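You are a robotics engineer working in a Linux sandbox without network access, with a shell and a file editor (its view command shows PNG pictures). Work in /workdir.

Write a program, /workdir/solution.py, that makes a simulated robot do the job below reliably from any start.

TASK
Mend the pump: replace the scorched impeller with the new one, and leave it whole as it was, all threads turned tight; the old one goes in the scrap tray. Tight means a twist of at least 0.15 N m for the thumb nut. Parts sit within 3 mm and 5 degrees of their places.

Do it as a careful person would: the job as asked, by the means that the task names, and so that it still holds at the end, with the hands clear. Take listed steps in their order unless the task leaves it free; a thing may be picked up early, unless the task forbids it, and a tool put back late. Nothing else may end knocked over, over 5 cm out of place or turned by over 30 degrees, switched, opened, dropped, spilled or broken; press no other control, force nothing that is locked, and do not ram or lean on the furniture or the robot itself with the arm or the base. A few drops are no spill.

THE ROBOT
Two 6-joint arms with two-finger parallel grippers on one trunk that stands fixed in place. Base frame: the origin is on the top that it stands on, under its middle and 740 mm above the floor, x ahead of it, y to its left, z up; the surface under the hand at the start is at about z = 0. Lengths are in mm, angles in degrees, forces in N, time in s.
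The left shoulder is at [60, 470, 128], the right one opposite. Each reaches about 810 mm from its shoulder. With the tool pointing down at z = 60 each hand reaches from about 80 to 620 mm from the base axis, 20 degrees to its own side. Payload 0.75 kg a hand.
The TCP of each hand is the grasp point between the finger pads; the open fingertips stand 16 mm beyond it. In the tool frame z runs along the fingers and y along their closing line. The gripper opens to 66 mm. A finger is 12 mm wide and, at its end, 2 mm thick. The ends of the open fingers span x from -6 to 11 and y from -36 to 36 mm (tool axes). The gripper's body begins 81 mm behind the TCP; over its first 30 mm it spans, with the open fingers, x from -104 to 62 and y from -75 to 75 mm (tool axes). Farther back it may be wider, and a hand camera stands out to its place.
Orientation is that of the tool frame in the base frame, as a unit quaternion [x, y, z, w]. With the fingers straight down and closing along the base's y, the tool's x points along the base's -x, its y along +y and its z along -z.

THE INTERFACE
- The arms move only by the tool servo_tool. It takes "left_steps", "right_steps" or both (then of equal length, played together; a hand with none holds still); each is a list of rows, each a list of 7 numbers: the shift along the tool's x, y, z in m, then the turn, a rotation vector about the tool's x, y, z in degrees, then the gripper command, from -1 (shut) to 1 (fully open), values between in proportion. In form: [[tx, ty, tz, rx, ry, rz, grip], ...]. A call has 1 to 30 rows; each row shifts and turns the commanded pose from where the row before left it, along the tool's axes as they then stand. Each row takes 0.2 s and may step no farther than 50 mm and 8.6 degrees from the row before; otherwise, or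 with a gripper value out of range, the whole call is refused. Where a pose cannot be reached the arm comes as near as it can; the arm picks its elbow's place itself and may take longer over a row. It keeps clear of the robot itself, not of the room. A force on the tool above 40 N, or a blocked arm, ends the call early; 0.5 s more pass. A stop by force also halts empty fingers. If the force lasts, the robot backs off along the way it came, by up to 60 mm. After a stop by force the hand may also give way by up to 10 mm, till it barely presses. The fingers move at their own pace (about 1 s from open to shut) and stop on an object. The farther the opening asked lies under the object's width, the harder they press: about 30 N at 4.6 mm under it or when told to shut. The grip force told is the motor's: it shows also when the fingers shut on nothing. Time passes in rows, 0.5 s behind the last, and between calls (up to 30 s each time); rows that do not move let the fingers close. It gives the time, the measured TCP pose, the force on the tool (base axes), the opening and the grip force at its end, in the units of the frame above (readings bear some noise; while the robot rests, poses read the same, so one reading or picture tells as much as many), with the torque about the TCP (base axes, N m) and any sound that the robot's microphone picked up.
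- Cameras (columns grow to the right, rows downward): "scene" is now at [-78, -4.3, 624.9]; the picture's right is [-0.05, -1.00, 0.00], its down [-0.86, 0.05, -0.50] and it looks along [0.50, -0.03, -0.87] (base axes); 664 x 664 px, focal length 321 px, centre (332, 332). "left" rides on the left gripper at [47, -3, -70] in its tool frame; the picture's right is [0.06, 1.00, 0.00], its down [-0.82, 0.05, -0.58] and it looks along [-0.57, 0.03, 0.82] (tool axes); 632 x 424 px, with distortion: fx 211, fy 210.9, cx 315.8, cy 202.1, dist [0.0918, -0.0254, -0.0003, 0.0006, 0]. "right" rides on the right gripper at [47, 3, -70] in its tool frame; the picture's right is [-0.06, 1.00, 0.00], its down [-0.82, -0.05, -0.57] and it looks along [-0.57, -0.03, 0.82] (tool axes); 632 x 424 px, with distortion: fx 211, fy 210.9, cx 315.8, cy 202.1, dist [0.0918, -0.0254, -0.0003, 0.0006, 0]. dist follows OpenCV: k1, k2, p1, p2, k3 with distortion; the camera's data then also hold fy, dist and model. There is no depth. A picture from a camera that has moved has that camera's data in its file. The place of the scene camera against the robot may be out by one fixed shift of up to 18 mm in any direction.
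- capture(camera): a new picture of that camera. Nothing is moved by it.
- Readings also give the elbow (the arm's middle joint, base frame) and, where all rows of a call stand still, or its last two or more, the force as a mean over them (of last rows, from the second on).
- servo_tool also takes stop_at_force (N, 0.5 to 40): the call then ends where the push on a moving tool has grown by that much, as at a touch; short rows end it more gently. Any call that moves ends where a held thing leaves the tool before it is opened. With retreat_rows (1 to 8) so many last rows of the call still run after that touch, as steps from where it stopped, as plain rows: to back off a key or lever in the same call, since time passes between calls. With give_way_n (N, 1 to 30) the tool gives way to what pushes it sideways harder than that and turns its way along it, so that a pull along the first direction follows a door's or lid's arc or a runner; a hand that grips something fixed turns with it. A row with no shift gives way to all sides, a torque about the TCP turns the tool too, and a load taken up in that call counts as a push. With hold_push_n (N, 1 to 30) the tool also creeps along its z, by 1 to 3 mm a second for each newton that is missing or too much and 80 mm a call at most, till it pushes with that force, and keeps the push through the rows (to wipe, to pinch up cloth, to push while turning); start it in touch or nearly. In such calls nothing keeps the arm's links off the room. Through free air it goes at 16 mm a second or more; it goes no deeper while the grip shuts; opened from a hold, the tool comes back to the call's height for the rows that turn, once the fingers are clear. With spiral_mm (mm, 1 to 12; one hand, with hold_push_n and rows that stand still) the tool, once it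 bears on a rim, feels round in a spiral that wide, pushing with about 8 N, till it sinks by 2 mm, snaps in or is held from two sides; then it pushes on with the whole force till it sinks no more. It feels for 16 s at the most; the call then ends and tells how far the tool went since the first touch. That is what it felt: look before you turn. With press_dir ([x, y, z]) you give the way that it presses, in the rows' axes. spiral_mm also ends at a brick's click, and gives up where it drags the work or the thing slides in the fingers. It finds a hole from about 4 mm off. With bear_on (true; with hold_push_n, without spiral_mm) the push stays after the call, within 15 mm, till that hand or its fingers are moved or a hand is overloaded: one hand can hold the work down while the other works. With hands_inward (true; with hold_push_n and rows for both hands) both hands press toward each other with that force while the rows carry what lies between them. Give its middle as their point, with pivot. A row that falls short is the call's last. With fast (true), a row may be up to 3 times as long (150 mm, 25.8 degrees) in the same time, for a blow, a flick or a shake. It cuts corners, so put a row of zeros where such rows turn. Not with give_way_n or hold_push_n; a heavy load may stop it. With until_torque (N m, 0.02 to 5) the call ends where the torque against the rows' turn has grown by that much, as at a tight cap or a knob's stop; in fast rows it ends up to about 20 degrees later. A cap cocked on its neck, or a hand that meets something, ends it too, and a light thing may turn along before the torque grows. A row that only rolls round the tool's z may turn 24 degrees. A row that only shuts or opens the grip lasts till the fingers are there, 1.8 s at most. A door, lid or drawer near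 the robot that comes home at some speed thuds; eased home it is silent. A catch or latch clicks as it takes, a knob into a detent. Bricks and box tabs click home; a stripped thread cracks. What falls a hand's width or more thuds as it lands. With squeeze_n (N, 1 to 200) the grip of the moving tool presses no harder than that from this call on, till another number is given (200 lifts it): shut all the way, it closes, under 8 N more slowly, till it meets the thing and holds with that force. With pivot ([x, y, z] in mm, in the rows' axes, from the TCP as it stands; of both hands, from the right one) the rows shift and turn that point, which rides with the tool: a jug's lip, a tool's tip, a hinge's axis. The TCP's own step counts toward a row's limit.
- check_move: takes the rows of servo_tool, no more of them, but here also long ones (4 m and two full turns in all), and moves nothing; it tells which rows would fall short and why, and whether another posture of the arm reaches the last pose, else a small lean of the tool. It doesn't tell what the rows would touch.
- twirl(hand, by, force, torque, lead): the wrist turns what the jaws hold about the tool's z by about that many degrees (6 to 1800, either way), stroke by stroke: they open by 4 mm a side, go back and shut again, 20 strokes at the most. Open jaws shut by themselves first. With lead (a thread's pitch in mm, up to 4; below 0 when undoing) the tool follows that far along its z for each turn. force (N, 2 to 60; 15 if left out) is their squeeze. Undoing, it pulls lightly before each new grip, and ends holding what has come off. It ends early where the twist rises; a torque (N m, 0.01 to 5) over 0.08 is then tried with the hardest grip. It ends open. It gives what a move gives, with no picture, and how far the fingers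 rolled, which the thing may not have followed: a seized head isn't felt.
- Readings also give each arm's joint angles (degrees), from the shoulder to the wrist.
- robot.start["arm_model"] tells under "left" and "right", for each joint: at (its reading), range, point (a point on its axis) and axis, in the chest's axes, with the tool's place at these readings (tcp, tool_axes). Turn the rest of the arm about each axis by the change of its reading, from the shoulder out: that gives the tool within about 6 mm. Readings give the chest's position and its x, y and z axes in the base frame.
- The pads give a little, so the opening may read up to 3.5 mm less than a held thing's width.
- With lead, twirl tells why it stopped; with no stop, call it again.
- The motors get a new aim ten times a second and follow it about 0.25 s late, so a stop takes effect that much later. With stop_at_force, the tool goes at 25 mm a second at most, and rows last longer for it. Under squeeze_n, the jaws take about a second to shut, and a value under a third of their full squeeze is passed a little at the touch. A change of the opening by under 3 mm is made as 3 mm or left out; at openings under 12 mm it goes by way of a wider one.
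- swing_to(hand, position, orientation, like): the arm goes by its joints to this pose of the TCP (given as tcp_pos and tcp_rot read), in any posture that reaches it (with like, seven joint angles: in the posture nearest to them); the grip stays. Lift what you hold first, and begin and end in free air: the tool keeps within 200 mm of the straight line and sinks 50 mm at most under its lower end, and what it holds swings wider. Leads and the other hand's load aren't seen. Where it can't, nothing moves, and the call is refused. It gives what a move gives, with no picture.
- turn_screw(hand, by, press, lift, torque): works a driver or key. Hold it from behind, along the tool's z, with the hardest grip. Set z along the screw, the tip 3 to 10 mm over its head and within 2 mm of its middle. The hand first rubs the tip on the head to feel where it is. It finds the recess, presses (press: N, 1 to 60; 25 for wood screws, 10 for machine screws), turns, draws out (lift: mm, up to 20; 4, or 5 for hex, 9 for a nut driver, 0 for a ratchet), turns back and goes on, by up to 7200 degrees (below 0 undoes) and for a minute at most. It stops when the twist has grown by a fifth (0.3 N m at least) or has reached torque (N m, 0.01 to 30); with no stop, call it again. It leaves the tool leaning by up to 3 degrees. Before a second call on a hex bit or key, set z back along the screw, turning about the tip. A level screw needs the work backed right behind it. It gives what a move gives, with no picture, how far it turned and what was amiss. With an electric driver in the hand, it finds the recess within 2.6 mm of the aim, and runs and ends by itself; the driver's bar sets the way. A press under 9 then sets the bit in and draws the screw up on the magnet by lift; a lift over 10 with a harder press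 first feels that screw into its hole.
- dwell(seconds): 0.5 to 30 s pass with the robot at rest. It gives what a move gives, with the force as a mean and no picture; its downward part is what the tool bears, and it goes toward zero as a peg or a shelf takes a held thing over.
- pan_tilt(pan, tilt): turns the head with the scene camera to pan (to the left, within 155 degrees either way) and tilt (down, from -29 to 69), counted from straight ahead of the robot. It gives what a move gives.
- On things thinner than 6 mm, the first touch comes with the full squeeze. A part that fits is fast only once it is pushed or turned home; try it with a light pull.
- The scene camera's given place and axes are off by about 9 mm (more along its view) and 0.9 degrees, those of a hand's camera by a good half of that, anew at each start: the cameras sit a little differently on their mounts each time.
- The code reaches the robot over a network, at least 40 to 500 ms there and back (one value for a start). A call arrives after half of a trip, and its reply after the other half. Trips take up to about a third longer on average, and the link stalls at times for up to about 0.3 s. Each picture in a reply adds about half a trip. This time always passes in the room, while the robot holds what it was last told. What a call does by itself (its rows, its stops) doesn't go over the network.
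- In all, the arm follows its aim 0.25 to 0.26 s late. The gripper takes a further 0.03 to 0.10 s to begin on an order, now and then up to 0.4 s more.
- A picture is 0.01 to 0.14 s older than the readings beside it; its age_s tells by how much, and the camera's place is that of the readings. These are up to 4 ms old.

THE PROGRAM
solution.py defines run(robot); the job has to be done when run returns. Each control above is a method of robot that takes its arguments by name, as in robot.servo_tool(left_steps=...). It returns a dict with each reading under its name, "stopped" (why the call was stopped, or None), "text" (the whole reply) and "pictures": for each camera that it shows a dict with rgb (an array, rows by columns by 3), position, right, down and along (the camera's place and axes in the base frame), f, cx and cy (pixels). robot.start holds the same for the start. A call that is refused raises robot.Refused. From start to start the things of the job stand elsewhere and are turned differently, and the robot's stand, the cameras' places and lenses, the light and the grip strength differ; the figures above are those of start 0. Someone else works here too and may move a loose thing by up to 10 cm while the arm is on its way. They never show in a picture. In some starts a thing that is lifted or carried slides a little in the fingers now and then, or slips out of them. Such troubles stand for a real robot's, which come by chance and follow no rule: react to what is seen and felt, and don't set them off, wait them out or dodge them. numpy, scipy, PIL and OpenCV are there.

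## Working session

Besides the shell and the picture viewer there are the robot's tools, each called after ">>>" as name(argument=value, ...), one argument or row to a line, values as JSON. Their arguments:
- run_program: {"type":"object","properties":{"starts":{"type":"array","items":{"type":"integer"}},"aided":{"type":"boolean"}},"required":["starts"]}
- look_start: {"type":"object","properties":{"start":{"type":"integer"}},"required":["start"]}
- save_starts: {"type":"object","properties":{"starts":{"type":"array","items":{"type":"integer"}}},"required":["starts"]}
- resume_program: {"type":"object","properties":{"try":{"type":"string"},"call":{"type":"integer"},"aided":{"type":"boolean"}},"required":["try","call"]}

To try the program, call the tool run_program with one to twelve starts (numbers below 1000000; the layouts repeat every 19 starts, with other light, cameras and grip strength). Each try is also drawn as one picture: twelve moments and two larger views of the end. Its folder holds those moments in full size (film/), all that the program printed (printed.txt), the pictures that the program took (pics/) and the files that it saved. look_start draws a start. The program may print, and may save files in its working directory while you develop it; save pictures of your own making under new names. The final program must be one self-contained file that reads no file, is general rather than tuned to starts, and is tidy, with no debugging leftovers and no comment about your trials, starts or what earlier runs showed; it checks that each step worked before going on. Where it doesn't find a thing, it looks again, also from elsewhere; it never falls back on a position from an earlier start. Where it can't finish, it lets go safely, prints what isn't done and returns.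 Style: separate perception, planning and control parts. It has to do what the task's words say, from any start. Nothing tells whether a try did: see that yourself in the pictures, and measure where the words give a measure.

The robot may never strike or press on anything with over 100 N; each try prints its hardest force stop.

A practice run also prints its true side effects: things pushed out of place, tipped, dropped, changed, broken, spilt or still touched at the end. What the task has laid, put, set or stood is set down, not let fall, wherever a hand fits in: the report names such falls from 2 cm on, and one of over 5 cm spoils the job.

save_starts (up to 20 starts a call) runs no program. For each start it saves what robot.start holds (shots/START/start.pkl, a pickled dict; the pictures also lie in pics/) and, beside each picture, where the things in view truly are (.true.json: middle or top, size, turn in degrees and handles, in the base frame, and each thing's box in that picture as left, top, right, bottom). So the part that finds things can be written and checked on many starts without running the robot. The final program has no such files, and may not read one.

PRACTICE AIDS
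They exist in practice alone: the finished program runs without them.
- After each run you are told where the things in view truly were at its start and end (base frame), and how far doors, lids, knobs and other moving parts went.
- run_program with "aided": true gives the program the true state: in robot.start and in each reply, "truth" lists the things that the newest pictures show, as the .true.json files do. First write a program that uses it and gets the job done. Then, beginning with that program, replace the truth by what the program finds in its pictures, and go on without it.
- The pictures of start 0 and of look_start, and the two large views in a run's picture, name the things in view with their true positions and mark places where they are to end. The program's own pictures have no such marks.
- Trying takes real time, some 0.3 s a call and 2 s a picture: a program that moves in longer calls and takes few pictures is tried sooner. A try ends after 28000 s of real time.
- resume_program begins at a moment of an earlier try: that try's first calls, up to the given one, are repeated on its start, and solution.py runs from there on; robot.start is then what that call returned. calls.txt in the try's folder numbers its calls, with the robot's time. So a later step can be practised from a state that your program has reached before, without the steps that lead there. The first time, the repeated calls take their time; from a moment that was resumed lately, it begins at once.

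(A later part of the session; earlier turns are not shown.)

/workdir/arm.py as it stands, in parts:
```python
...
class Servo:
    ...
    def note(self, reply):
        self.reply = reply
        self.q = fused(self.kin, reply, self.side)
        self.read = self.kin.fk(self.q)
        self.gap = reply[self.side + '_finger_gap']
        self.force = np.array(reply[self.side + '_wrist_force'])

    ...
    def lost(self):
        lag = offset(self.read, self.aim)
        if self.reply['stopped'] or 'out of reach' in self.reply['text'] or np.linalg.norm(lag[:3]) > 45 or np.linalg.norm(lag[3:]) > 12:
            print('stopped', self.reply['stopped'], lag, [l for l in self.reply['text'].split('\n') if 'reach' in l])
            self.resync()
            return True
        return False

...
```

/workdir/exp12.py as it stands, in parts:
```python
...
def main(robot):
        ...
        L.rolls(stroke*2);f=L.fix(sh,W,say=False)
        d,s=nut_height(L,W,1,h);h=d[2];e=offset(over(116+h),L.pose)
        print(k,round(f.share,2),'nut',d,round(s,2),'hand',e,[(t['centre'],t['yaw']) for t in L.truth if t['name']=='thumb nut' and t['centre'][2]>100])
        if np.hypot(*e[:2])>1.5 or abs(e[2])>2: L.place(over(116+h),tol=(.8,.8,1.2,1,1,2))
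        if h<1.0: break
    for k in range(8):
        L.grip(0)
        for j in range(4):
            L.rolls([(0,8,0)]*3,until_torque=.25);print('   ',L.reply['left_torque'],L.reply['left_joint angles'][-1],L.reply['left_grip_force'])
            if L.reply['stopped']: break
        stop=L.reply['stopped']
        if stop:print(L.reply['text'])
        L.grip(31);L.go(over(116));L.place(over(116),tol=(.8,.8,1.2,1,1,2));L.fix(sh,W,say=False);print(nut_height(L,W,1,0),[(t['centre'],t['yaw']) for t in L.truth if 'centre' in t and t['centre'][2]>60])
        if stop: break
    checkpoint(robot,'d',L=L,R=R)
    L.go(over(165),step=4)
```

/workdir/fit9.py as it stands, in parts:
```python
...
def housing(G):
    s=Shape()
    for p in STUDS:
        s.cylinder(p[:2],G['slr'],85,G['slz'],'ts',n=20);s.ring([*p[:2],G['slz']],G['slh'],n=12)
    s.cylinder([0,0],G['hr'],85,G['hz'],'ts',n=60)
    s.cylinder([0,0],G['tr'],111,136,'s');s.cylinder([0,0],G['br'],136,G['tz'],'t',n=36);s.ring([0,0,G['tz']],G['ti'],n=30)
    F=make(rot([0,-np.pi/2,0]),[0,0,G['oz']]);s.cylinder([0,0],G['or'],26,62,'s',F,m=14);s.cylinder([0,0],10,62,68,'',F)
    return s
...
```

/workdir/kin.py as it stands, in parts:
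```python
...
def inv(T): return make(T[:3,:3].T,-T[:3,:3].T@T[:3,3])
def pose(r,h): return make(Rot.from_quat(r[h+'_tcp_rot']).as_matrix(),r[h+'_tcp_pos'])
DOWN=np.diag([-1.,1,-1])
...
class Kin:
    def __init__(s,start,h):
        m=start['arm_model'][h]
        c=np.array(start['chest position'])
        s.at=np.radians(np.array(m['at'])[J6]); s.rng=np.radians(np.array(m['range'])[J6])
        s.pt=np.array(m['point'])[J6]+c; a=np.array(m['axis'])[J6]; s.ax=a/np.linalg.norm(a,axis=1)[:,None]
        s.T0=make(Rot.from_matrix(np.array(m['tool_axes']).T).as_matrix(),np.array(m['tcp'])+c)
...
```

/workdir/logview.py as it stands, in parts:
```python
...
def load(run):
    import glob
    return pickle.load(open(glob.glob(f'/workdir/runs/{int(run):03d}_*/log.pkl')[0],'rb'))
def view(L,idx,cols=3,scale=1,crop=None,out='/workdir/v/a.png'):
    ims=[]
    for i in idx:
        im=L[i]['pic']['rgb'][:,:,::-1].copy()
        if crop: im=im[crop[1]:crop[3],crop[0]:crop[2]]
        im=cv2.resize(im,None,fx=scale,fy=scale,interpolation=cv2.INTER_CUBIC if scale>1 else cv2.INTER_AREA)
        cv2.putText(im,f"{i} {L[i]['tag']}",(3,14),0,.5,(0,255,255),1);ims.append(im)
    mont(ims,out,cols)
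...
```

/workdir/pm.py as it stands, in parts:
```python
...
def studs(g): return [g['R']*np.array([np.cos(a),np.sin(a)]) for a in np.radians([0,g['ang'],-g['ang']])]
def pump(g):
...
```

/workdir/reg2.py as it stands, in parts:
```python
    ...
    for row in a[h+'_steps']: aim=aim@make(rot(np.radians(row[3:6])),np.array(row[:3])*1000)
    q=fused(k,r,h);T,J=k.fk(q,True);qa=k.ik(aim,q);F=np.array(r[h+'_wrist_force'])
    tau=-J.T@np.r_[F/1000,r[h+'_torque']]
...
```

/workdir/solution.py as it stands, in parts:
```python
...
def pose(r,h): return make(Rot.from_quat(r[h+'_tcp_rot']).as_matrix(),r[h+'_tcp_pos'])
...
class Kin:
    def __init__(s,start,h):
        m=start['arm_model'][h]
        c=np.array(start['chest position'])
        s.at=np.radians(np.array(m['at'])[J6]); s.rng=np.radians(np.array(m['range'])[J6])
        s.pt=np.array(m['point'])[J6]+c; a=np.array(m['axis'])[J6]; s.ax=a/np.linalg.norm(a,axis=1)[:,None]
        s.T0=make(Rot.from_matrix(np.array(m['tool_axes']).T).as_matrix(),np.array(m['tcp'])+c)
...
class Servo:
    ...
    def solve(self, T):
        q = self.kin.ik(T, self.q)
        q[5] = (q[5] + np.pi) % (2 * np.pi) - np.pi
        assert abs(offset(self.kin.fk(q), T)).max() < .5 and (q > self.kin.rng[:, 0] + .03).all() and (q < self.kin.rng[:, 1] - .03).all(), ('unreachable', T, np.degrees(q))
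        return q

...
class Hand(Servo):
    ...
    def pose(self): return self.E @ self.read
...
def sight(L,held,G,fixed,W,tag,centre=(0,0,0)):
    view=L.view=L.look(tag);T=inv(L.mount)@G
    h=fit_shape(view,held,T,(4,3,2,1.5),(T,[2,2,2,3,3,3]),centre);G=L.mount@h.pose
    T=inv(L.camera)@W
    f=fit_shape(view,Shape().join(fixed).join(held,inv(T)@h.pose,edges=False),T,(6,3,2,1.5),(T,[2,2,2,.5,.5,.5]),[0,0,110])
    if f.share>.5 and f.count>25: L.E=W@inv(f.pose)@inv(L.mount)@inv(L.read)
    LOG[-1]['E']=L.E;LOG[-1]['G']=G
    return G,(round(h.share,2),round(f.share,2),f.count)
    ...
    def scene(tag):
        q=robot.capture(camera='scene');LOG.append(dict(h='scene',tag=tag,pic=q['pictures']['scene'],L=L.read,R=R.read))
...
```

```bash
mkdir -p /workdir/src; cd /workdir; python -c "
import pickle;s=pickle.load(open('shots/0/start.pkl','rb'));print(s['arm_model']['left'])"
cat > src/1_geometry.py <<'E'
"""Mends the pump.

The three thumb nuts and the housing come off and are parked on the mat, the scorched impeller goes
into the scrap tray, the new one is pushed onto the shaft, and housing and nuts go back on.

The scene camera tells roughly where things are. For all close work, edge models of the parts are
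fitted to the hand camera's pictures, and the pump is the reference that corrects the arms' readings.
Lengths are in mm and angles in degrees; a pose is a 4 x 4 matrix.
"""
import itertools
from dataclasses import dataclass, field
from typing import NamedTuple

import cv2
import numpy as np
from scipy.spatial.transform import Rotation


class Trouble(Exception):
    """The job cannot be finished."""


class Mishap(Trouble):
    """A step went wrong, but may be tried again."""


# ======================================================================================== geometry

def rot(v):
    return cv2.Rodrigues(np.asarray(v, float))[0]


def rotvec(R):
    return Rotation.from_matrix(R).as_rotvec()


def make(R, p):
    T = np.eye(4)
    T[:3, :3], T[:3, 3] = R, p
    return T


def at(x=0., y=0., z=0., yaw=0.):
    return make(rot([0, 0, np.radians(yaw)]), [x, y, z])


def inv(T):
    return make(T[:3, :3].T, -T[:3, :3].T @ T[:3, 3])


def apply(T, points):
    return np.asarray(points) @ T[:3, :3].T + T[:3, 3]


def unit(v):
    return np.asarray(v, float) / np.linalg.norm(v, axis=-1, keepdims=True)


def shifted(T, d):
    return make(T[:3, :3], T[:3, 3] + d)


def raised(T, height):
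    return shifted(T, [0, 0, height])


def nudged(T, x, centre):
    """T shifted by x[:3] and turned about centre by x[3:] (radians), all in its own frame."""
    R = rot(x[3:])
    return T @ make(R, centre - R @ centre + x[:3])


def offset(A, B):
    """The shift and the turn that lead from pose A to pose B, in the outer frame's axes."""
    return np.r_[B[:3, 3] - A[:3, 3], np.degrees(rotvec(B[:3, :3] @ A[:3, :3].T))]


def within(error, tolerance):
    """Whether an offset keeps to a tolerance: sideways, in height, in tilt and in yaw."""
    sizes = np.hypot(*error[:2]), abs(error[2]), np.hypot(*error[3:5]), abs(error[5])
    return bool(np.all(np.less(sizes, tolerance)))


def apart(A, B):
    return float(np.hypot(*(A[:2, 3] - B[:2, 3])))


def yaw_of(T):
    return float(np.degrees(np.arctan2(T[1, 0] - T[0, 1], T[0, 0] + T[1, 1])))


def tilt_of(T):
    return float(np.degrees(np.arccos(np.clip(T[2, 2], -1, 1))))


def upright(T):
    return at(*T[:3, 3], yaw_of(T))


def between(A, B, step, turn):
    """Poses on the straight way from A to B, at most step mm and turn degrees apart."""
    r, d = rotvec(A[:3, :3].T @ B[:3, :3]), B[:3, 3] - A[:3, 3]
    n = int(np.ceil(max(np.linalg.norm(d) / step, np.degrees(np.linalg.norm(r)) / turn, 1)))
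    return [make(A[:3, :3] @ rot(r * i / n), A[:3, 3] + d * i / n) for i in range(1, n + 1)]


def circle(radius, n, span=(0, 360)):
    a = np.radians(span[0] + (span[1] - span[0]) * (np.arange(n) + .5) / n)
    return radius * np.column_stack([np.cos(a), np.sin(a), 0 * a])


def rectangle(x, y, half_x, half_y):
    return np.array([[-1, -1], [1, -1], [1, 1], [-1, 1]]) * [half_x, half_y] + [x, y]


E
cat > src/2_models.py <<'E'
# ============================================================================= models of the things

class Shape:
    """A rigid thing: convex solids, which hide what lies behind them, and the edges to look for.

    Of a solid, the edges named are looked for: t for top, b for bottom, s for a cylinder's sides.
    """

    def __init__(self):
        self.cylinders, self.prisms, self.hulls, self.flanks = [], [], [], []
        self.points, self.tangents = np.zeros((0, 3)), np.zeros((0, 3))

    def _add_edges(self, points, tangents):
        self.points = np.vstack([self.points, points])
        self.tangents = np.vstack([self.tangents, tangents])

    def ring(self, centre, radius, n, span=(0, 360)):
        spokes = circle(1, n, span)
        self._add_edges(centre + radius * spokes, np.cross([0, 0, 1], spokes))

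    def line(self, a, b, n):
        way = np.subtract(b, a)
        self._add_edges(a + np.outer((np.arange(n) + .5) / n, way), np.tile(unit(way), (n, 1)))

    def cylinder(self, xy, radius, z0, z1, edges='', n=20, n_side=6):
        self.cylinders.append((inv(at(*xy)), radius, z0, z1))
        self.hulls.append(np.vstack([circle(radius, 16) + [*xy, z] for z in (z0, z1)]))
        for edge, z in (('t', z1), ('b', z0)):
            if edge in edges:
                self.ring([*xy, z], radius, n)
        if 's' in edges:
            self.flanks.append((at(*xy), radius, np.linspace(z0, z1, n_side + 2)[1:-1]))

    def prism(self, corners, z0, z1, edges='', n=20):
        """The corners run counter-clockwise."""
        a = np.array(corners, float)
        b = np.roll(a, -1, 0)
        normals = unit(np.cross(np.column_stack([b - a, np.zeros(len(a))]), [0, 0, 1]))
        self.prisms.append((np.vstack([normals, [0, 0, 1], [0, 0, -1]]),
                            np.r_[(normals[:, :2] * a).sum(1), z1, -z0]))
        self.hulls.append(np.array([[*p, z] for p in a for z in (z0, z1)]))
        if 't' in edges:
            for p, q in zip(a, b):
                self.line([*p, z1], [*q, z1], n)

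    def join(self, other, T, edges=True):
        R = T[:3, :3]
        self.cylinders += [(F @ inv(T), *size) for F, *size in other.cylinders]
        self.prisms += [(N @ R.T, d + N @ R.T @ T[:3, 3]) for N, d in other.prisms]
        self.hulls += [apply(T, hull) for hull in other.hulls]
        if edges:
            self.flanks += [(T @ F, *size) for F, *size in other.flanks]
            self._add_edges(apply(T, other.points), other.tangents @ R.T)
        return self

    def hides(self, points, eye, skin=.25):
        """Which of the points lie behind a solid, seen from the eye."""
        hidden = np.zeros(len(points), bool)
        for F, radius, z0, z1 in self.cylinders:
            p = apply(F, points)
            d = apply(F, eye) - p + 1e-9
            a, b = (d[:, :2] ** 2).sum(1), (p[:, :2] * d[:, :2]).sum(1)
            square = b * b - a * ((p[:, :2] ** 2).sum(1) - (radius - skin) ** 2)
            root = np.sqrt(np.maximum(square, 0))
            s0, s1 = (z0 + skin - p[:, 2]) / d[:, 2], (z1 - skin - p[:, 2]) / d[:, 2]
            enter = np.maximum(np.maximum((-b - root) / a, np.minimum(s0, s1)), 0)
            leave = np.minimum(np.minimum((-b + root) / a, np.maximum(s0, s1)), 1)
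            hidden |= (square > 0) & (enter < leave)
        for N, d in self.prisms:
            rate = (eye - points) @ N.T + 1e-9
            s = (d - skin - points @ N.T) / rate
            enter = np.maximum(np.where(rate < 0, s, 0).max(1), 0)
            hidden |= enter < np.minimum(np.where(rate > 0, s, 1).min(1), 1)
        return hidden

    def edges(self, eye):
        """Points and tangents of the edges in sight from the eye."""
        points, tangents = [self.points], [self.tangents]
        for F, radius, heights in self.flanks:
            x, y, _ = apply(inv(F), eye)
            spread = np.arccos(radius / max(np.hypot(x, y), radius))
            for a in np.arctan2(y, x) + np.array([spread, -spread]):
                points.append(apply(F, [[radius * np.cos(a), radius * np.sin(a), z] for z in heights]))
                tangents.append(np.tile(F[:3, 2], (len(heights), 1)))
        points, tangents = np.vstack(points), np.vstack(tangents)
        seen = ~self.hides(points, eye)
        return points[seen], tangents[seen]


MAT_Z = 11.             # the top of the green mat, on which everything stands
TIP = 16.               # the fingertips lie this far beyond the TCP
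STUD_ANGLES = (0, 115, -115)
STUDS = [48 * np.array([np.cos(a), np.sin(a)]) for a in np.radians(STUD_ANGLES)]
THREAD_LENGTH = 4.8     # a nut this far over its seat is off the thread


def motor_shape():
    """The motor on its plate. The origin lies on the table, under the shaft."""
    s = Shape()
    s.prism(rectangle(0, 0, 54.5, 69.35), MAT_Z, 24.4, 't', n=24)
    s.prism(rectangle(0, 0, 24, 30), 20, 55)
    s.prism(rectangle(0, -44, 20, 16), 20, 58)
    lobe, corners = 8.9, []
    for i in range(3):
        a, b, c = (STUDS[k % 3] for k in (i - 1, i, i + 1))
        normals = [unit([d[1], -d[0]]) for d in (b - a, c - b)]
        first, last = (np.degrees(np.arctan2(n[1], n[0])) for n in normals)
        s.ring([*b, 85], lobe, 8, (first, first + (last - first) % 360))
        for stretch in ((0, .22), (.78, 1)):
            s.line(*([*(b + (c - b) * t + lobe * normals[1]), 85] for t in stretch), 7)
        s.ring([0, 0, 85], 35.9, 9, (last - 18, last + 18))
        corners += [b + lobe * n for n in (normals[0], unit(sum(normals)), normals[1])]
        s.cylinder(b, 2.44, 85, 119, 's', n_side=10)
        s.cylinder(b, 1.47, 119, 123, 't', n=8)
    s.prism(corners, 80, 85)
    s.cylinder([0, 0], 35.9, 60, 85)
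    s.cylinder([0, 0], 27.75, 85, 88.26, 't', n=44)
    return s


def housing_shape():
    s = Shape()
    for stud, angle in zip(STUDS, STUD_ANGLES):
        s.cylinder(stud, 7.56, 0, 26.2, 'ts')
        s.ring([*stud, 26.2], 3.08, 12)
        s.prism(apply(at(yaw=angle), np.pad(rectangle(36, 0, 6, 2), ((0, 0), (0, 1))))[:, :2], 0, 24)
    s.cylinder([0, 0], 31, 0, 26.4, 'ts', n=60)
    s.cylinder([0, 0], 12.77, 26, 51, 's')
    s.cylinder([0, 0], 12.98, 51, 56.24, 't', n=36)
    s.ring([0, 0, 56.24], 9.83, 30)
    outlet = Shape()
    outlet.cylinder([0, 0], 9.49, 26, 62, 's', n_side=14)
    outlet.cylinder([0, 0], 10, 62, 68)
    return s.join(outlet, make(rot([0, -np.pi / 2, 0]), [0, 0, 12.75]))


def nut_shape():
    s = Shape()
    s.cylinder([0, 0], 11.37, 4.3, 14, 'tbs', n=36, n_side=3)
    s.cylinder([0, 0], 7, 0, 4.3)
    s.ring([0, 0, 14], 2.7, 12)
    return s


def impeller_shape():
    s, vane = Shape(), Shape()
    s.cylinder([0, 0], 22.03, 0, 2.6, 't', n=48)
    s.cylinder([0, 0], 6.31, 0, 17, 't')
    vane.prism(rectangle(13.72, 0, 7.72, 1.2), 0, 11.9)
    for y in (-1.2, 1.2):
        vane.line([8, y, 11.9], [20.5, y, 11.9], 6)
    for yaw in range(0, 360, 90):
        s.join(vane, at(yaw=yaw))
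    return s


def tray_shape():
    s = Shape()
    for k in (1, -1):
        s.line([-50, 47.5 * k, 28], [50, 47.5 * k, 28], 20)
        s.line([60 * k, -38, 28], [60 * k, 38, 28], 16)
    s.hulls.append(np.array([[*p, 28] for p in rectangle(0, 0, 60, 47.5)]))
    return s


def finger_shape(gap):
    """The fingers as the hand camera sees them, in the tool's frame."""
    s = Shape()
    corners = np.array([[8.42, 2.06, TIP], [8.42, -.1, TIP], [-1.34, -.1, TIP],
                        [-17.82, 4.56, -30], [13.76, 13.14, -10]]) + [0, gap / 2, 0]
    for side in (1, -1):
        c = corners * [1, side, 1]
        s.line(c[1], c[2], 6)
        s.line(c[0], c[4], 20)
        s.line(c[2], c[3], 30)
        s.hulls.append(c)
    return s


@dataclass(frozen=True, eq=False)
class Part:
    """A kind of loose thing. Its frame lies in the middle of its foot, z up."""
    name: str
    shape: Shape
    colour: str
    radius: float
    height: float
    middle: float           # the height of what the cameras mostly see of it
    area: float             # of what they see, in square mm
    symmetry: int           # it looks the same after a turn by this angle
    grips: tuple = ()       # the yaws of the tool at which it can be gripped
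    hold: float = 0         # the height of the fingertips when they grip it
    gap: float = 0          # the fingers' gap on it
    opening: float = 0      # and around it
    entry: float = 0        # it first meets the pump this far over its seat

    @property
    def centre(self):
        return np.array([0, 0, self.middle])


NUT = Part('thumb nut', nut_shape(), 'brass', 11.4, 14, 11, 480, 15,
           tuple(range(0, 360, 15)), hold=4.8, gap=21.3, opening=32, entry=12)
HOUSING = Part('housing', housing_shape(), 'white', 62, 56, 26, 4500, 360,
               (90, -90), hold=32, gap=23.8, opening=42, entry=38)
NEW_IMPELLER, OLD_IMPELLER = (
    Part(name, impeller_shape(), colour, 22, 17, 6, 1500, 90,
         (0, 90, 180, 270), hold=3, gap=42.3, opening=52, entry=14)
    for name, colour in (('new impeller', 'blue'), ('scorched impeller', 'brown')))
TRAY = Part('scrap tray', tray_shape(), 'red', 70, 28, 20, 11400, 180)
TRAY_FLOOR = 4.

MOTOR = motor_shape()
MOTOR_CENTRE = np.array([0, 0, 100.])
IMPELLER_SEAT, HOUSING_SEAT = at(z=89.3), at(z=85)
NUT_SEATS = [at(*stud, 111, angle) for stud, angle in zip(STUDS, STUD_ANGLES)]


E
cat > src/3_perception.py <<'E'
# ====================================================================================== perception

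COLOURS = {
    'green': lambda r, g, b: (g > 1.1 * r) & (g > .97 * b) & (g > 20),
    'blue': lambda r, g, b: (b > 1.2 * g) & (b > 1.5 * r) & (b > 45),
    'red': lambda r, g, b: (r > 1.6 * g) & (b > .72 * g) & (r > 45),
    'brown': lambda r, g, b: (r > 1.35 * g) & (b < .72 * g) & (r > 45),
    'brass': lambda r, g, b: (r > 1.02 * g) & (r < 1.55 * g) & (b < .58 * g) & (r > 35),
    'white': lambda r, g, b: (b > .84 * g) & (b < 1.15 * g) & (r > .85 * g) & (r < 1.15 * g) & (g > 105),
    'dark': lambda r, g, b: (r < 45) & (g < 45) & (b < 45),
}


class View:
    """A picture with its lens, the camera's pose, and a mask of the pixels to leave out."""

    def __init__(self, picture):
        self.image = cv2.GaussianBlur(picture['rgb'].astype(np.float32), (0, 0), .6)
        self.focal = np.array([picture['f'], picture.get('fy', picture['f'])])
        self.centre = np.array([picture['cx'], picture['cy']])
        self.dist = np.array(picture.get('dist', np.zeros(5)), float)
        axes = np.column_stack([picture['right'], picture['down'], picture['along']])
        self.pose = make(Rotation.from_matrix(axes).as_matrix(), picture['position'])
        self.hidden = np.zeros(self.image.shape[:2], np.uint8)
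        self._edge_maps = None

    @property
    def eye(self):
        return self.pose[:3, 3]

    def depth(self, points):
        return (np.asarray(points) - self.eye) @ self.pose[:3, 2]

    def project(self, points):
        p = apply(inv(self.pose), points)
        x, y = np.clip(p[..., :2].T / np.maximum(p[..., 2], 1), -1.9, 1.9)
        k1, k2, p1, p2, k3 = self.dist
        r2 = x * x + y * y
        s = np.minimum(r2, 3.2)
        k = 1 + s * (k1 + s * (k2 + s * k3))
        u = x * k + 2 * p1 * x * y + p2 * (r2 + 2 * x * x)
        v = y * k + p1 * (r2 + 2 * y * y) + 2 * p2 * x * y
        return np.stack([u, v], -1) * self.focal + self.centre

    def rays(self, pixels):
        K = np.array([[self.focal[0], 0, self.centre[0]], [0, self.focal[1], self.centre[1]], [0, 0, 1]])
        xy = cv2.undistortPoints(np.asarray(pixels, float).reshape(-1, 1, 2), K, self.dist)[:, 0]
        return unit(np.column_stack([xy, np.ones(len(xy))])) @ self.pose[:3, :3].T

    def on_level(self, pixels, z):
        """Where the pixels' rays meet the level z."""
        rays = self.rays(pixels)
        return self.eye + rays * ((z - self.eye[2]) / np.minimum(rays[:, 2], -.05))[:, None]

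    def shows(self, pixels, margin=3):
        size = np.array(self.hidden.shape[::-1])
        inside = ((pixels > margin) & (pixels < size - 1 - margin)).all(1)
        u, v = np.where(inside[:, None], np.rint(pixels), 0).astype(int).T
        return inside & (self.hidden[v, u] == 0)

    def sample(self, pixels):
        u, v = np.moveaxis(np.asarray(pixels, np.float32), -1, 0).copy()
        return cv2.remap(self.image, u, v, cv2.INTER_LINEAR, borderMode=cv2.BORDER_REPLICATE)

    def mask(self, colour):
        return (COLOURS[colour](*np.moveaxis(self.image, -1, 0)) & (self.hidden == 0)).astype(np.uint8)

    def _hide(self, polygon):
        polygon = [np.rint(polygon).astype(np.int32)]
        cv2.fillPoly(self.hidden, polygon, 1)
        cv2.polylines(self.hidden, polygon, True, 1, 4)

    def hide(self, shape, T):
        for hull in shape.hulls:
            self._hide(cv2.convexHull(self.project(apply(T, hull)).astype(np.float32))[:, 0])

    def hide_fingers(self, tool, gap):
        for corners in finger_shape(gap).hulls:
            p = self.project(apply(tool, corners))
            self._hide([*p[:3], p[2] + 600 * unit(p[3] - p[2]), p[0] + 600 * unit(p[4] - p[0])])

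    def edge_maps(self, bins=8):
        """For each direction, how clearly an edge with that normal passes near each pixel."""
        if self._edge_maps is None:
            gx, gy = (cv2.Sobel(self.image, cv2.CV_32F, *d, scale=1 / 8) for d in ((1, 0), (0, 1)))
            xx, yy, xy = (gx * gx).sum(2), (gy * gy).sum(2), (gx * gy).sum(2)
            strength, angle = (xx + yy) / (xx + yy + 100), np.arctan2(2 * xy, xx - yy)
            self._edge_maps = []
            for k in range(bins):
                m = strength * np.maximum(np.cos(angle - 2 * np.pi * k / bins), 0) ** 2
                m = cv2.dilate(m.astype(np.float32), np.ones((2, 2), np.uint8))
                m = cv2.GaussianBlur(m, (0, 0), 1)
                self._edge_maps.append(m - .7 * cv2.blur(m, (15, 15)))
        return self._edge_maps


class Fit(NamedTuple):
    pose: np.ndarray
    share: float    # of the model's edge points that lie on edges of the picture
    count: int

    def holds(self, share, count=12):
        return self.share >= share and self.count >= count


def best_of(fits):
    return max(fits, key=lambda fit: fit.share * fit.count / (fit.count + 10), default=Fit(None, 0, 0))


def outline(view, shape, T):
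    """The shape's edge points that the view shows, with their pixels and their normals there."""
    points, tangents = shape.edges(apply(inv(T), view.eye))
    pixels = view.project(apply(T, points))
    along = view.project(apply(T, points + .1 * tangents)) - pixels
    keep = view.shows(pixels) & (np.hypot(*along.T) > .02) & (view.depth(apply(T, points)) > 10)
    return points[keep], pixels[keep], unit(along[keep])[:, ::-1] * [-1, 1]


def edges_near(view, pixels, normals, reach, count=3, floor=5.):
    """Offsets and strengths of the sharpest changes of colour along each normal."""
    s = np.arange(-reach - 1, reach + 1.01, .5)
    line = pixels[:, None] + s[None, :, None] * normals[:, None]
    along = (normals[:, ::-1] * [1, -1])[:, None]
    strip = sum(view.sample(line + k * along) for k in (-1, 0, 1)) / 3
    slope = np.linalg.norm(strip[:, 2:] - strip[:, :-2], axis=2)
    before, here, after = slope[:, :-2], slope[:, 1:-1], slope[:, 2:]
    peaks = np.where((here >= before) & (here > after) & (here > floor), here, 0)
    offsets = s[2:-2] + .25 * (before - after) / np.minimum(before - 2 * here + after, -1e-6)
    best = np.argsort(-peaks, 1)[:, :count]
    strengths = np.take_along_axis(peaks, best, 1)
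    return np.where(strengths > 0, np.take_along_axis(offsets, best, 1), 1e3), strengths


def fit_edges(sights, T, centre, spread, reaches=(5, 3, 2, 1.5), prior=None):
    """Moves pose T till the edges of each (view, shape) lie on those of the picture.

    spread tells how far off the prior (T if left out) may be: sideways, in height, tilt and yaw.
    reaches tells how many pixels around each edge are searched, round by round.
    """
    prior = T if prior is None else prior
    side, height, tilt, yaw = spread
    stiffness = 1 / np.r_[side, side, height, np.radians([tilt, tilt, yaw])] ** 2
    for reach in reaches:
        seen = [(view, *outline(view, shape, T)) for view, shape in sights]
        seen = [sight for sight in seen if len(sight[1])]
        if sum(len(sight[1]) for sight in seen) < 8:
            return Fit(T, 0, 0)
        pixels, normals = (np.vstack([sight[k] for sight in seen]) for k in (2, 3))
        offsets, strengths = map(np.vstack, zip(*[edges_near(v, p, n, reach) for v, _, p, n in seen]))

        def across(pose):
            moved = np.vstack([view.project(apply(pose, points)) for view, points, *_ in seen])
            return ((moved - pixels) * normals).sum(1)

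        J = np.column_stack([across(nudged(T, d, centre)) / d.sum() for d in np.diag([.05] * 3 + [1e-3] * 3)])
        for width in np.geomspace(reach * .6, max(.45, reach * .15), 6):
            gaps = offsets - across(T)[:, None]
            scores = strengths / (strengths + 15) / (1 + (gaps / width) ** 2) ** 2
            chosen = np.arange(len(gaps)), scores.argmax(1)
            miss, weight = gaps[chosen], scores[chosen] / width ** 2
            back = inv(T) @ prior
            pull = np.r_[apply(back, centre) - centre, rotvec(back[:3, :3])]
            step = np.linalg.solve(J.T @ (J * weight[:, None]) + np.diag(stiffness),
                                   J.T @ (weight * miss) + stiffness * pull)
            T = nudged(T, step, centre)
    hits = abs(miss) < .8
    return Fit(T, float(hits.mean()), int(hits.sum()))


def slide(view, shape, poses, centre, radius, keep=4):
    """Slides each pose's outline over the picture by up to radius pixels; gives the best poses."""
    maps = [np.pad(m, radius) for m in view.edge_maps()]
    size, found = 2 * radius + 1, []
    for T in poses:
        _, pixels, normals = outline(view, shape, T)
        if len(pixels) < 8:
            continue
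        bins = np.rint(np.arctan2(normals[:, 1], normals[:, 0]) / np.pi * len(maps)).astype(int) % len(maps)
        score = sum(maps[k][v:v + size, u:u + size] for (u, v), k in zip(np.rint(pixels).astype(int), bins))
        dv, du = np.unravel_index(score.argmax(), score.shape)
        middle = apply(T, centre)
        ray = view.rays(view.project(middle) + [du - radius, dv - radius])[0]
        moved = view.eye + ray * view.depth(middle) / view.depth(view.eye + ray)
        found.append((score.max() / (len(pixels) + 10), shifted(T, moved - middle)))
    return [T for _, T in sorted(found, key=lambda item: -item[0])[:keep]]


def along_sight(view, T, centre, distances):
    ray = unit(apply(T, centre) - view.eye)
    return [shifted(T, ray * d) for d in distances]


def colour_places(view, part, least=.2):
    """Poses for the part, upright on the mat, wherever a patch of its colour has a likely size."""
    mask = cv2.morphologyEx(view.mask(part.colour), cv2.MORPH_CLOSE, np.ones((3, 3), np.uint8))
    places = []
    for contour in cv2.findContours(mask, cv2.RETR_EXTERNAL, cv2.CHAIN_APPROX_NONE)[0]:
        if len(contour) < 8:
            continue
        rim = view.on_level(contour[:, 0], MAT_Z + part.middle)[:, :2].astype(np.float32)
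        middle, (length, width), yaw = cv2.minAreaRect(rim)
        if length < width:
            length, width, yaw = width, length, yaw + 90
        if least < cv2.contourArea(rim) / part.area < 3 and length < 4 * min(width, part.radius):
            places.append(at(*middle, MAT_Z, yaw))
    return places


def find_mat(view):
    """The pose and the half sizes of the green mat; its x axis points away from the robot."""
    contours = cv2.findContours(view.mask('green'), cv2.RETR_EXTERNAL, cv2.CHAIN_APPROX_NONE)[0]
    if not contours:
        return None
    rim = view.on_level(max(contours, key=cv2.contourArea)[:, 0], MAT_Z)
    middle, size, yaw = cv2.minAreaRect(rim[:, :2].astype(np.float32))
    quarters = round(yaw / 90)
    half = np.roll(size, quarters) / 2
    return (at(*middle, MAT_Z, yaw - 90 * quarters), half) if half.min() > 100 else None


def find_pump(view, shape, is_on_mat):
    """The whole pump in a picture from afar, found by its white housing."""
    fits = []
    for place in colour_places(view, HOUSING):
        top = view.on_level(view.project(apply(place, HOUSING.centre)), HOUSING_SEAT[2, 3] + HOUSING.middle)[0]
        if is_on_mat(top):
            turns = [at(*top[:2], 0, yaw) for yaw in range(0, 360, 10)]
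            fits += [fit_edges([(view, shape)], T, MOTOR_CENTRE, (10, 10, 1, 10), (3, 2, 1.5))
                     for T in slide(view, shape, turns, MOTOR_CENTRE, 12, keep=6)]
    return best_of(fits)


def track_pump(view, shape, pose, leeway=0):
    """The pump near a known pose. With leeway, it is searched for that many pixels around."""
    if not leeway:
        return fit_edges([(view, shape)], pose, MOTOR_CENTRE, (3, 3, .8, 1.5), (6, 4, 2, 1.5))
    turns = [T @ at(yaw=yaw) for T in along_sight(view, pose, MOTOR_CENTRE, range(-24, 25, 8))
             for yaw in (-9, -4.5, 0, 4.5, 9)]
    return best_of(fit_edges([(view, shape)], T, MOTOR_CENTRE, (30, 30, 10, 20), (6, 4, 2, 1.5))
                   for T in slide(view, shape, turns, MOTOR_CENTRE, leeway))


def track_part(view, part, pose, spread, leeway=0):
    """A part near a known pose. With leeway, it is also searched for that many pixels around."""
    seeds = [pose]
    if leeway:
        seeds += slide(view, part.shape, along_sight(view, pose, part.centre, (-6, 0, 6)), part.centre, leeway, 2)
    return best_of(fit_edges([(view, part.shape)], T, part.centre, spread) for T in seeds)


def levelled(view, part, fit):
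    """The fit made upright, unless the part clearly leans."""
    if fit.count and tilt_of(fit.pose) < 3 + 80 / part.radius:
        middle = apply(fit.pose, part.centre)
        return track_part(view, part, at(*(middle - part.centre), yaw_of(fit.pose)), (5, 5, .3, 5))
    return fit


def find_part(view, part, place):
    """A part near a place, however it is turned and leans."""
    turns = [T @ at(yaw=yaw) for T in along_sight(view, place, part.centre, (-6, 2, 10))
             for yaw in range(0, part.symmetry, 15)]
    leans = [np.zeros(3)], np.vstack([circle(np.radians(15), 6), circle(np.radians(30), 8)])
    fits = []
    for lean in leans:
        poses = [nudged(T, np.r_[0, 0, 0, turn], part.centre) for T in turns[:24 if len(lean) > 1 else None]
                 for turn in lean]
        fits += [fit_edges([(view, part.shape)], T, part.centre, (10, 10, 12, 15))
                 for T in slide(view, part.shape, poses, part.centre, 22)]
        if best_of(fits).holds(.72):
            break
    return levelled(view, part, best_of(fits))


def colour_share(view, part, pose):
    """How much of the part's outline, as far as it is in sight, is filled with its colour."""
    inside = np.zeros_like(view.hidden)
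    for hull in part.shape.hulls:
        cv2.fillConvexPoly(inside, cv2.convexHull(np.rint(view.project(apply(pose, hull))).astype(np.int32)), 1)
    inside &= view.hidden == 0
    return (inside & view.mask(part.colour)).sum() / max(inside.sum(), 1)


def clutter(view):
    """Points of the mat's level where the picture shows something other than mat or a dark arm."""
    free = cv2.dilate(view.mask('dark'), np.ones((5, 5), np.uint8)) | view.mask('green')
    return view.on_level(np.argwhere(free == 0)[:, ::-1], MAT_Z)[:, :2]


def find_fingers(sights):
    """Where the fingers truly are, in the frame of the tool as read; sights are (view, gap)."""
    sights = [(view, finger_shape(gap)) for view, gap in sights]
    (view, shape), tips, told = sights[-1], np.array([0, 0, 10.]), np.eye(4)
    seeds = slide(view, shape, along_sight(view, told, tips, range(-16, 21, 2)), tips, 35)
    return best_of(fit_edges(sights, T, view.eye, (6, 6, .4, .4), (4, 3, 2), told) for T in seeds)


E
cat > mk.sh <<'E'
#!/bin/bash
# mk.sh [extra files]: prog.py is the bare program, solution.py the program plus extras
cat /workdir/src/[1-9]_*.py > /workdir/prog.py
cat /workdir/prog.py "$@" > /workdir/solution.py
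E
chmod +x mk.sh; cat src/[1-9]_*.py > prog.py
cat > t3.py <<'E'
from prog import *
import pickle,json,glob,time
np.set_printoptions(precision=1,suppress=True,linewidth=170)
sh=Shape().join(MOTOR,at()).join(HOUSING.shape,HOUSING_SEAT)
for s in NUT_SEATS: sh.join(NUT.shape,s)
for s in range(19):
    t0=time.time()
    st=pickle.load(open(f'shots/{s}/start.pkl','rb'));v=View(st['pictures']['scene'])
    tr={t['name']:t for t in json.load(open(glob.glob(f'shots/{s}/pics/*scene.true.json')[0]))['things']}
    M,half=find_mat(v)
    on=lambda p,m=0:(abs(apply(inv(M),p)[:2])<half+m).all()
    f=find_pump(v,sh,on);c=np.array([279.3,tr['pump motor']['centre'][1],0])
    e=f.pose[:3,3]-c
    v.pose=shifted(v.pose,-e);M,half=find_mat(v)
    out=[]
    for P,n in ((NEW_IMPELLER,'new impeller'),(TRAY,'scrap tray')):
        out.append([np.r_[p[:2,3]-tr[n]['centre'][:2],yaw_of(p)] for p in colour_places(v,P) if on(p[:3,3],130)])
    print(s,'pump',e,round(yaw_of(f.pose),1),round(f.share,2),'mat',M[:2,3]-[341,c[1]],round(yaw_of(M),1),half,*out,[len([p for p in colour_places(v,P) if on(p[:3,3],60)]) for P in (NUT,HOUSING,OLD_IMPELLER)],round(time.time()-t0,1))
E
python t3.py
```

```text
{'at': [49.43, 2.3, 0.01, 81.97, -0.03, 96.39, 49.43], 'range': [[-175.0, 175.0], [-104.0, 70.0], [0.0, 0.0], [2.0, 178.0], [-175.0, 175.0], [-105.0, 126.0], [-175.0, 175.0]], 'point': [[60.0, 470.0, -48.0], [60.0, 470.0, 0.0], [60.0, 470.0, 0.0], [106.5, 415.6, 297.4], [236.0, 264.5, 317.4], [300.7, 188.9, 327.3], [299.9, 189.8, 222.6]], 'axis': [[0.0, 0.0, -1.0], [0.7596, 0.6504, 0.0], [0.0, 0.0, 0.0], [0.7596, 0.6504, 0.0], [-0.6471, 0.7558, -0.0998], [0.7596, 0.6504, 0.0006], [0.0071, -0.0091, 0.9999]], 'slides': [False, False, False, False, False, False, False], 'tcp': [299.3, 190.7, 127.6], 'tool_axes':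 [[-1.0, -0.0008, 0.0063], [-0.0007, 1.0, 0.0091], [-0.0063, 0.0091, -0.9999]]}
0 pump [-28.9  -5.    7.3] 0.5 0.77 mat [5.2 0.4] 0.3 [154.2 347.5] [array([ 3.4, -6.1, 87. ])] [array([ 5.9,  5.4, 90.2])] [3, 1, 1] 0.4
1 pump [-18.8 -10.2  -3.4] 1.1 0.67 mat [ 4.1 -0.4] 0.9 [153.8 347.3] [array([  1.8,  -7.1, 106.7])] [array([ 6.2,  5.5, 91.1])] [3, 1, 0] 0.4
2 pump [-13.8 -12.8   0.8] 0.5 0.75 mat [ 4.  -1.7] 0.7 [157.4 354.8] [array([ -0.7,  -2.2, 125.6])] [array([ 4.4, -1.7, 91.4])] [3, 1, 1] 0.4
3 pump [ -0.2  -0.4 -11. ] -0.2 0.78 mat [3.8 2.6] -0.1 [155.8 351.1] [array([ 3.2,  0.8, 13.3])] [array([ 1. ,  2.7, 89.9])] [3, 1, 1] 0.4
4 pump [-12.3   0.9  -0.4] 0.4 0.74 mat [ 6.2 -0.4] -0.1 [155.6 350. ] [array([  9.2,  -0.5, 141.2])] [array([ 3.3,  3.2, 89.8])] [3, 1, 1] 0.4
5 pump [-12.    9.   -5.9] 0.1 0.75 mat [5.3 0. ] -0.1 [157.8 354.4] [array([ 2.4, -0.9, 83.5])] [array([ 2.2,  2.6, 90.2])] [3, 1, 1] 0.4
6 pump [-16.3  11.3  -5.5] -0.4 0.86 mat [ 0.2 -0.5] -0.4 [154.9 354.6] [array([ 0.9, -0.1, 64.3])] [array([-1.7,  1.3, 89.4])] [3, 1, 1] 0.4
7 pump [-7.4 13.3  9.6] 0.3 0.82 mat [5.6 0.4] 0.1 [156.1 351. ] [array([ 3.8, -2.7,  6.7])] [array([ 4.5,  3.3, 90.8])] [3, 1, 1] 0.4
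8 pump [ 8.4 -0.6  2.7] -0.1 0.82 mat [-0.7 -3. ] 0.2 [155.9 355.1] [array([ -0.5,  -0.2, 174.1])] [array([-1. , -0.8, 90. ])] [3, 1, 1] 0.4
9 pump [-7.8 20.  -2. ] 0.5 0.79 mat [-0.5  4.4] -0.5 [156.4 356.5] [array([  1.5,  -0.1, 173.1])] [array([-2.3,  1.9, 89.5])] [3, 2, 1] 0.4
10 pump [-3.6 14.8  7.9] 0.3 0.8 mat [2.8 0.9] 0.2 [159.6 356.7] [array([-0.7, -1.3, 73.7])] [array([-0.1,  0.6, 90.3])] [3, 2, 1] 0.4
11 pump [-17.7   0.3   0.1] -0.4 0.73 mat [ 3.8 -0.4] -0.5 [151.5 346.5] [array([ 8.7, -2.2, 80.6])] [array([ 2.2,  6.6, 89.5])] [3, 1, 1] 0.4
12 pump [-2.7  4.5 -1.1] 0.1 0.81 mat [ 1.4 -1.9] 0.1 [157.3 355.1] [array([ -1.8,  -2. , 177.9])] [array([-0.4, -0.2, 90.3])] [3, 1, 1] 0.4
13 pump [-10.7   7.8  -0.8] 0.7 0.82 mat [0.4 1.9] 0.0 [157.6 356.3] [array([-3.9, -0.8, 11.3])] [array([-1.9,  1.1, 89.7])] [3, 1, 1] 0.4
14 pump [-21.    5.5  -7. ] 0.1 0.8 mat [-2.4  0.8] 0.3 [154.2 352.8] [array([  1.4,   2.1, 174. ])] [array([-1. ,  1.5, 90.1])] [5, 1, 6] 0.4
15 pump [  9.4   1.5 -12.5] 0.8 0.76 mat [ 5.2 -4.7] 0.4 [154.9 348.2] [array([ 5.1, -9.4, 39.2])] [array([ 5. ,  1.1, 90. ])] [3, 1, 1] 0.3
16 pump [ -1.2 -13.1  -5.4] 0.8 0.82 mat [ 6.9 -2.9] 1.3 [157.  352.5] [array([ 5.1, -2.5, 20.5])] [array([ 9.6,  0.5, 91.6])] [3, 1, 1] 0.4
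17 pump [-18.4  -6.5  -2.2] 0.3 0.72 mat [ 5.2 -2.4] 0.2 [154.8 347.1] [array([ 3. , -6.4, 20.7])] [array([ 4.4,  5.5, 90.3])] [3, 1, 1] 0.4
18 pump [  3.2 -15.3  -3.9] 0.8 0.69 mat [ 7.3 -1.3] 0.9 [156.5 347.2] [array([ 9.2, -4.1, 38.9])] [array([ 7.2,  6.5, 91.7])] [3, 1, 1] 0.4
```

```bash
cd /workdir
cat > src/4_control.py <<'E'
# ========================================================================================= control

class Arm:
    """The kinematics of one arm, for its six joints that move. Joint angles are in radians."""

    MOVING = [0, 1, 3, 4, 5, 6]

    def __init__(self, start, side):
        model, chest = start['arm_model'][side], np.array(start['chest position'])
        self.side = side
        self.home = np.radians(model['at'])[self.MOVING]
        self.limits = np.radians(model['range'])[self.MOVING]
        self.points = np.array(model['point'])[self.MOVING] + chest
        self.axes = unit(np.array(model['axis'])[self.MOVING])
        self.tool = make(Rotation.from_matrix(np.transpose(model['tool_axes'])).as_matrix(), model['tcp'] + chest)

    def forward(self, q):
        """The tool's pose and its Jacobian."""
        T, axes, points = np.eye(4), [], []
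        for axis, point, angle in zip(self.axes, self.points, q - self.home):
            axes.append(T[:3, :3] @ axis)
            points.append(apply(T, point))
            R = rot(axis * angle)
            T = T @ make(R, point - R @ point)
        T = T @ self.tool
        return T, np.vstack([np.cross(axes, T[:3, 3] - points).T, np.transpose(axes)])

    def pose(self, q):
        return self.forward(q)[0]

    def _miss(self, q, T):
        pose, J = self.forward(q)
        return np.r_[T[:3, 3] - pose[:3, 3], rotvec(T[:3, :3] @ pose[:3, :3].T)], J

    def inverse(self, T, q):
        """The joint angles near q that come closest to pose T."""
        weight = np.array([1, 1, 1, 200, 200, 200.])
        for _ in range(30):
            miss, J = self._miss(q, T)
            J = J * weight[:, None]
            step = np.linalg.solve(J.T @ J + np.eye(6), J.T @ (miss * weight))
            q = q + step * .3 / max(.3, abs(step).max())
            if abs(step).max() < 1e-6:
                break
        return q

    def solve(self, T):
        """Joint angles for T in the usual posture, and how many degrees the joints have to spare."""
        q = self.inverse(T, self.home)
        q[5] = (q[5] + np.pi) % (2 * np.pi) - np.pi
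        spare = np.degrees(np.minimum(q - self.limits[:, 0], self.limits[:, 1] - q))
        return q, spare if abs(offset(self.pose(q), T)).max() < .5 else np.full(6, -1.)

    def measured(self, reply):
        """The joint angles, sharpened by the finer reading of the tool's pose."""
        q = np.radians(reply[self.side + '_joint angles'])[self.MOVING]
        T = make(Rotation.from_quat(reply[self.side + '_tcp_rot']).as_matrix(), reply[self.side + '_tcp_pos'])
        miss, J = self._miss(q, T)
        weight = 1 / np.array([.05, .05, .05, 6e-4, 6e-4, 6e-4]) ** 2
        return q + np.linalg.solve(J.T @ (J * weight[:, None]) + np.eye(6) / 6e-4 ** 2, J.T @ (weight * miss))


class Hand:
    """Moves one hand, and makes up for its soft, sticking joints and for the errors of its readings.

    read is the tool's pose as the motors tell it and aim the pose commanded; pose is where the
    fingers truly are, as last corrected by sight.
    """

    SLACK = np.radians([.18, 1., .42, .13, .18, .15])      # each joint trails its aim by this much
    SAG = np.radians([0, -.65, .2, 0, -.1, 0])             # and needs this lead to bear the arm
    JITTER = np.radians([.08, .15, .18, .1, .13, .12])     # and ends a move this far off
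    JOINT_SETS = [np.array(s, bool) for s in itertools.product((0, 1), repeat=6)][1:]
    OPEN = 66.

    def __init__(self, robot, side):
        self.robot, self.side, self.arm = robot, side, Arm(robot.start, side)
        self.load = self.hold = None        # the thing in the fingers and its pose in the tool's frame
        self._note(robot.start)
        self.aim, self.bias, self.gap_order = self.read, self.SAG, self.OPEN
        self.mount = inv(self.read) @ View(robot.start['pictures'][side]).pose
        self.shift, self.turn = np.zeros(3), np.eye(3)
        self.calibrated = self.parked = False

    @property
    def pose(self):
        return make(self.turn @ self.read[:3, :3], self.read[:3, 3] + self.shift)

    @property
    def load_pose(self):
        return self.pose @ self.hold

    def _as_read(self, T):
        return make(self.turn.T @ T[:3, :3], T[:3, 3] - self.shift)

    def correct(self, pose):
        """Takes this to be where the tool truly is."""
        self.shift, self.turn = pose[:3, 3] - self.read[:3, 3], pose[:3, :3] @ self.read[:3, :3].T

    def spare(self, T):
        """How many degrees each joint has to spare at pose T; below zero if T is out of reach."""
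        return self.arm.solve(self._as_read(T))[1]

    def reaches(self, *poses):
        return all(self.spare(T).min() > 6 for T in poses)

    def roll_to(self, T):
        """By how many degrees the wrist has to roll to get to pose T."""
        return abs(np.degrees(self.arm.solve(self._as_read(T))[0][5] - self.q[5]))

    def look(self, hide_fingers=True):
        view = View(self.robot.capture(camera=self.side)['pictures'][self.side])
        view.pose = self.pose @ self.mount
        if hide_fingers:
            view.hide_fingers(self.pose, self.gap)
        return view

    def calibrate(self):
        """Finds how the camera sits against the fingers, from pictures of them at three gaps."""
        sights = []
        for gap in (14, 40, self.OPEN):
            self.grip(gap)
            view = self.look(hide_fingers=False)
            view.pose = self.mount
            sights.append((view, self.gap))
        fingers = find_fingers(sights)
        self.calibrated = fingers.holds(.6)
        if self.calibrated:
            self.mount = inv(fingers.pose) @ self.mount

    def _note(self, reply):
        self.q = self.arm.measured(reply)
        self.read = self.arm.pose(self.q)
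        self.gap = reply[self.side + '_finger_gap']
        self.force = np.array(reply[self.side + '_wrist_force'])
        self.twist = reply[self.side + '_torque'][2]
        self.heard = ' '.join(line for line in reply['text'].split('\n') if line.startswith('heard'))

    def _send(self, rows, **options):
        """Plays rows of (shift, turn, gap) in the tool's axes. Gives False if a stop ended them."""
        self.parked = False
        for first in range(0, len(rows), 30):
            steps, aim = [], self.aim
            for shift, turn, gap in rows[first:first + 30]:
                steps.append([float(x) for x in (*np.round(np.divide(shift, 1000), 4), *turn, gap / 33 - 1)])
                aim = aim @ make(rot(np.radians(turn)), shift)
            try:
                reply = self.robot.servo_tool(**{self.side + '_steps': steps}, **options)
            except self.robot.Refused as refusal:
                raise Mishap(f'a move was refused: {refusal}')
            self._note(reply)
            cut_short = reply['stopped'] or 'out of reach' in reply['text']
            self.aim, self.bias = (self.read, self.SAG) if cut_short else (aim, self.bias)
            if self.load and self.gap < self.load.part.gap - 6:
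                lost, self.load = self.load, None
                lost.pose = upright(at(*(self.pose @ self.hold)[:2, 3], MAT_Z))
                raise Mishap(f'the {lost.part.name} slipped out of the fingers')
            if cut_short and 'until_torque' in options:
                return False
            if cut_short:
                raise Mishap(f'the {self.side} arm was stopped: {reply["stopped"] or "out of reach"}')
        return True

    def _play(self, aims):
        rows, aim = [], self.aim
        for goal in aims:
            for T in between(aim, goal, 45, 8):
                step = inv(aim) @ T
                shift, turn = np.round(step[:3, 3], 1), np.round(np.degrees(rotvec(step[:3, :3])), 2)
                rows.append((shift, turn, self.gap_order))
                aim = aim @ make(rot(np.radians(turn)), shift)
        self._send(rows)

    def route(self, T, step=20):
        """The poses on the straight way to T, with the wrist rolling within its range."""
        goal, spare = self.arm.solve(self._as_read(T))
        if spare.min() < 2:
            raise Mishap(f'the {self.side} arm cannot reach its goal')
        start, way = self.pose[:3, 3], T[:3, 3] - self.pose[:3, 3]
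        turn = max(np.degrees(abs(goal - self.q)[[0, 3, 4, 5]].max()), np.linalg.norm(offset(self.pose, T)[3:]))
        n = int(np.ceil(max(np.linalg.norm(way) / step, turn / 7, 1)))
        return [make(self.turn @ self.arm.pose(self.q + t * (goal - self.q))[:3, :3], start + t * way)
                for t in np.arange(1, n + 1) / n]

    def follow(self, poses, free=True):
        """Runs through the poses, each joint's aim leading by its slack. free: nothing will be touched."""
        path = [self.q]
        for T in poses:
            path.append(self.arm.inverse(self._as_read(T), path[-1]))
        aims, lead = [], np.zeros(6)
        for i in range(1, len(path)):
            ahead = path[min(i + 1, len(poses))] - path[i - 1]
            lead = np.where(abs(ahead) > 2e-4, np.sign(ahead) * self.SLACK, lead)
            if i == 1 and len(poses) > 1:
                aims.append(self.arm.pose(path[0] + self.bias + .8 * lead))
            aims.append(self.arm.pose(path[i] + self.bias + lead))
        self._play(aims)
        if free:
            self.bias = self.bias + .3 * np.clip(path[-1] - self.q, -.03, .03)

    def move(self, T, step=20, free=True):
        self.follow(self.route(T, step), free)

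    def settle(self, T, tolerance, tries=10):
        """Nudges the joints that help most, till the tool is at T within the tolerance."""
        scale = np.repeat(tolerance, [2, 1, 2, 1])
        for _ in range(tries):
            if within(offset(self.pose, T), tolerance):
                break
            miss = offset(self.read, self._as_read(T)) / scale
            J = self.arm.forward(self.q)[1] * (np.repeat([1, 180 / np.pi], 3) / scale)[:, None]
            options = []
            for joints in self.JOINT_SETS:
                step = np.zeros(6)
                step[joints] = np.linalg.lstsq(J[:, joints], miss, rcond=None)[0]
                left_over = ((miss - J @ step) ** 2).sum() + .3 * ((J * self.JITTER)[:, joints] ** 2).sum()
                options.append((left_over, step))
            step = min(options, key=lambda option: option[0])[1]
            goal = self.q + step
            self._play([self.arm.pose(goal + self.bias + .8 * np.sign(step) * self.SLACK)])
            self.bias = self.bias + .5 * np.clip(goal - self.q, -.02, .02)

    def push(self, shift):
        """Shifts the aim, and gives how far the tool followed in height."""
        before = self.pose[2, 3]
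        self._play([shifted(self.aim, shift)])
        return abs(self.pose[2, 3] - before)

    def relax(self):
        """Takes the aim back to where the tool is, so that it presses on nothing."""
        self._play([self.arm.pose(self.q + self.bias)])

    def roll(self, steps, **options):
        """Rolls about the tool's axis by steps of (angle, gap)."""
        done = self._send([((0, 0, 0), (0, 0, angle), gap) for angle, gap in steps], **options)
        self.gap_order = steps[-1][1]
        return done

    def grip(self, gap):
        self.roll([(0, gap)])

    def release(self, opening):
        self.relax()
        self.load = None
        self.grip(opening)


E
cat > src/5_planning.py <<'E'
# ======================================================================================== planning

@dataclass(eq=False)
class Thing:
    """A loose thing: on its seat in the pump's frame, or else last seen at pose."""
    part: Part
    seat: np.ndarray = None
    pose: np.ndarray = None


class Block(NamedTuple):
    """An obstacle: a rectangle, widened by a radius, that reaches up to a top."""
    pose: np.ndarray
    top: float
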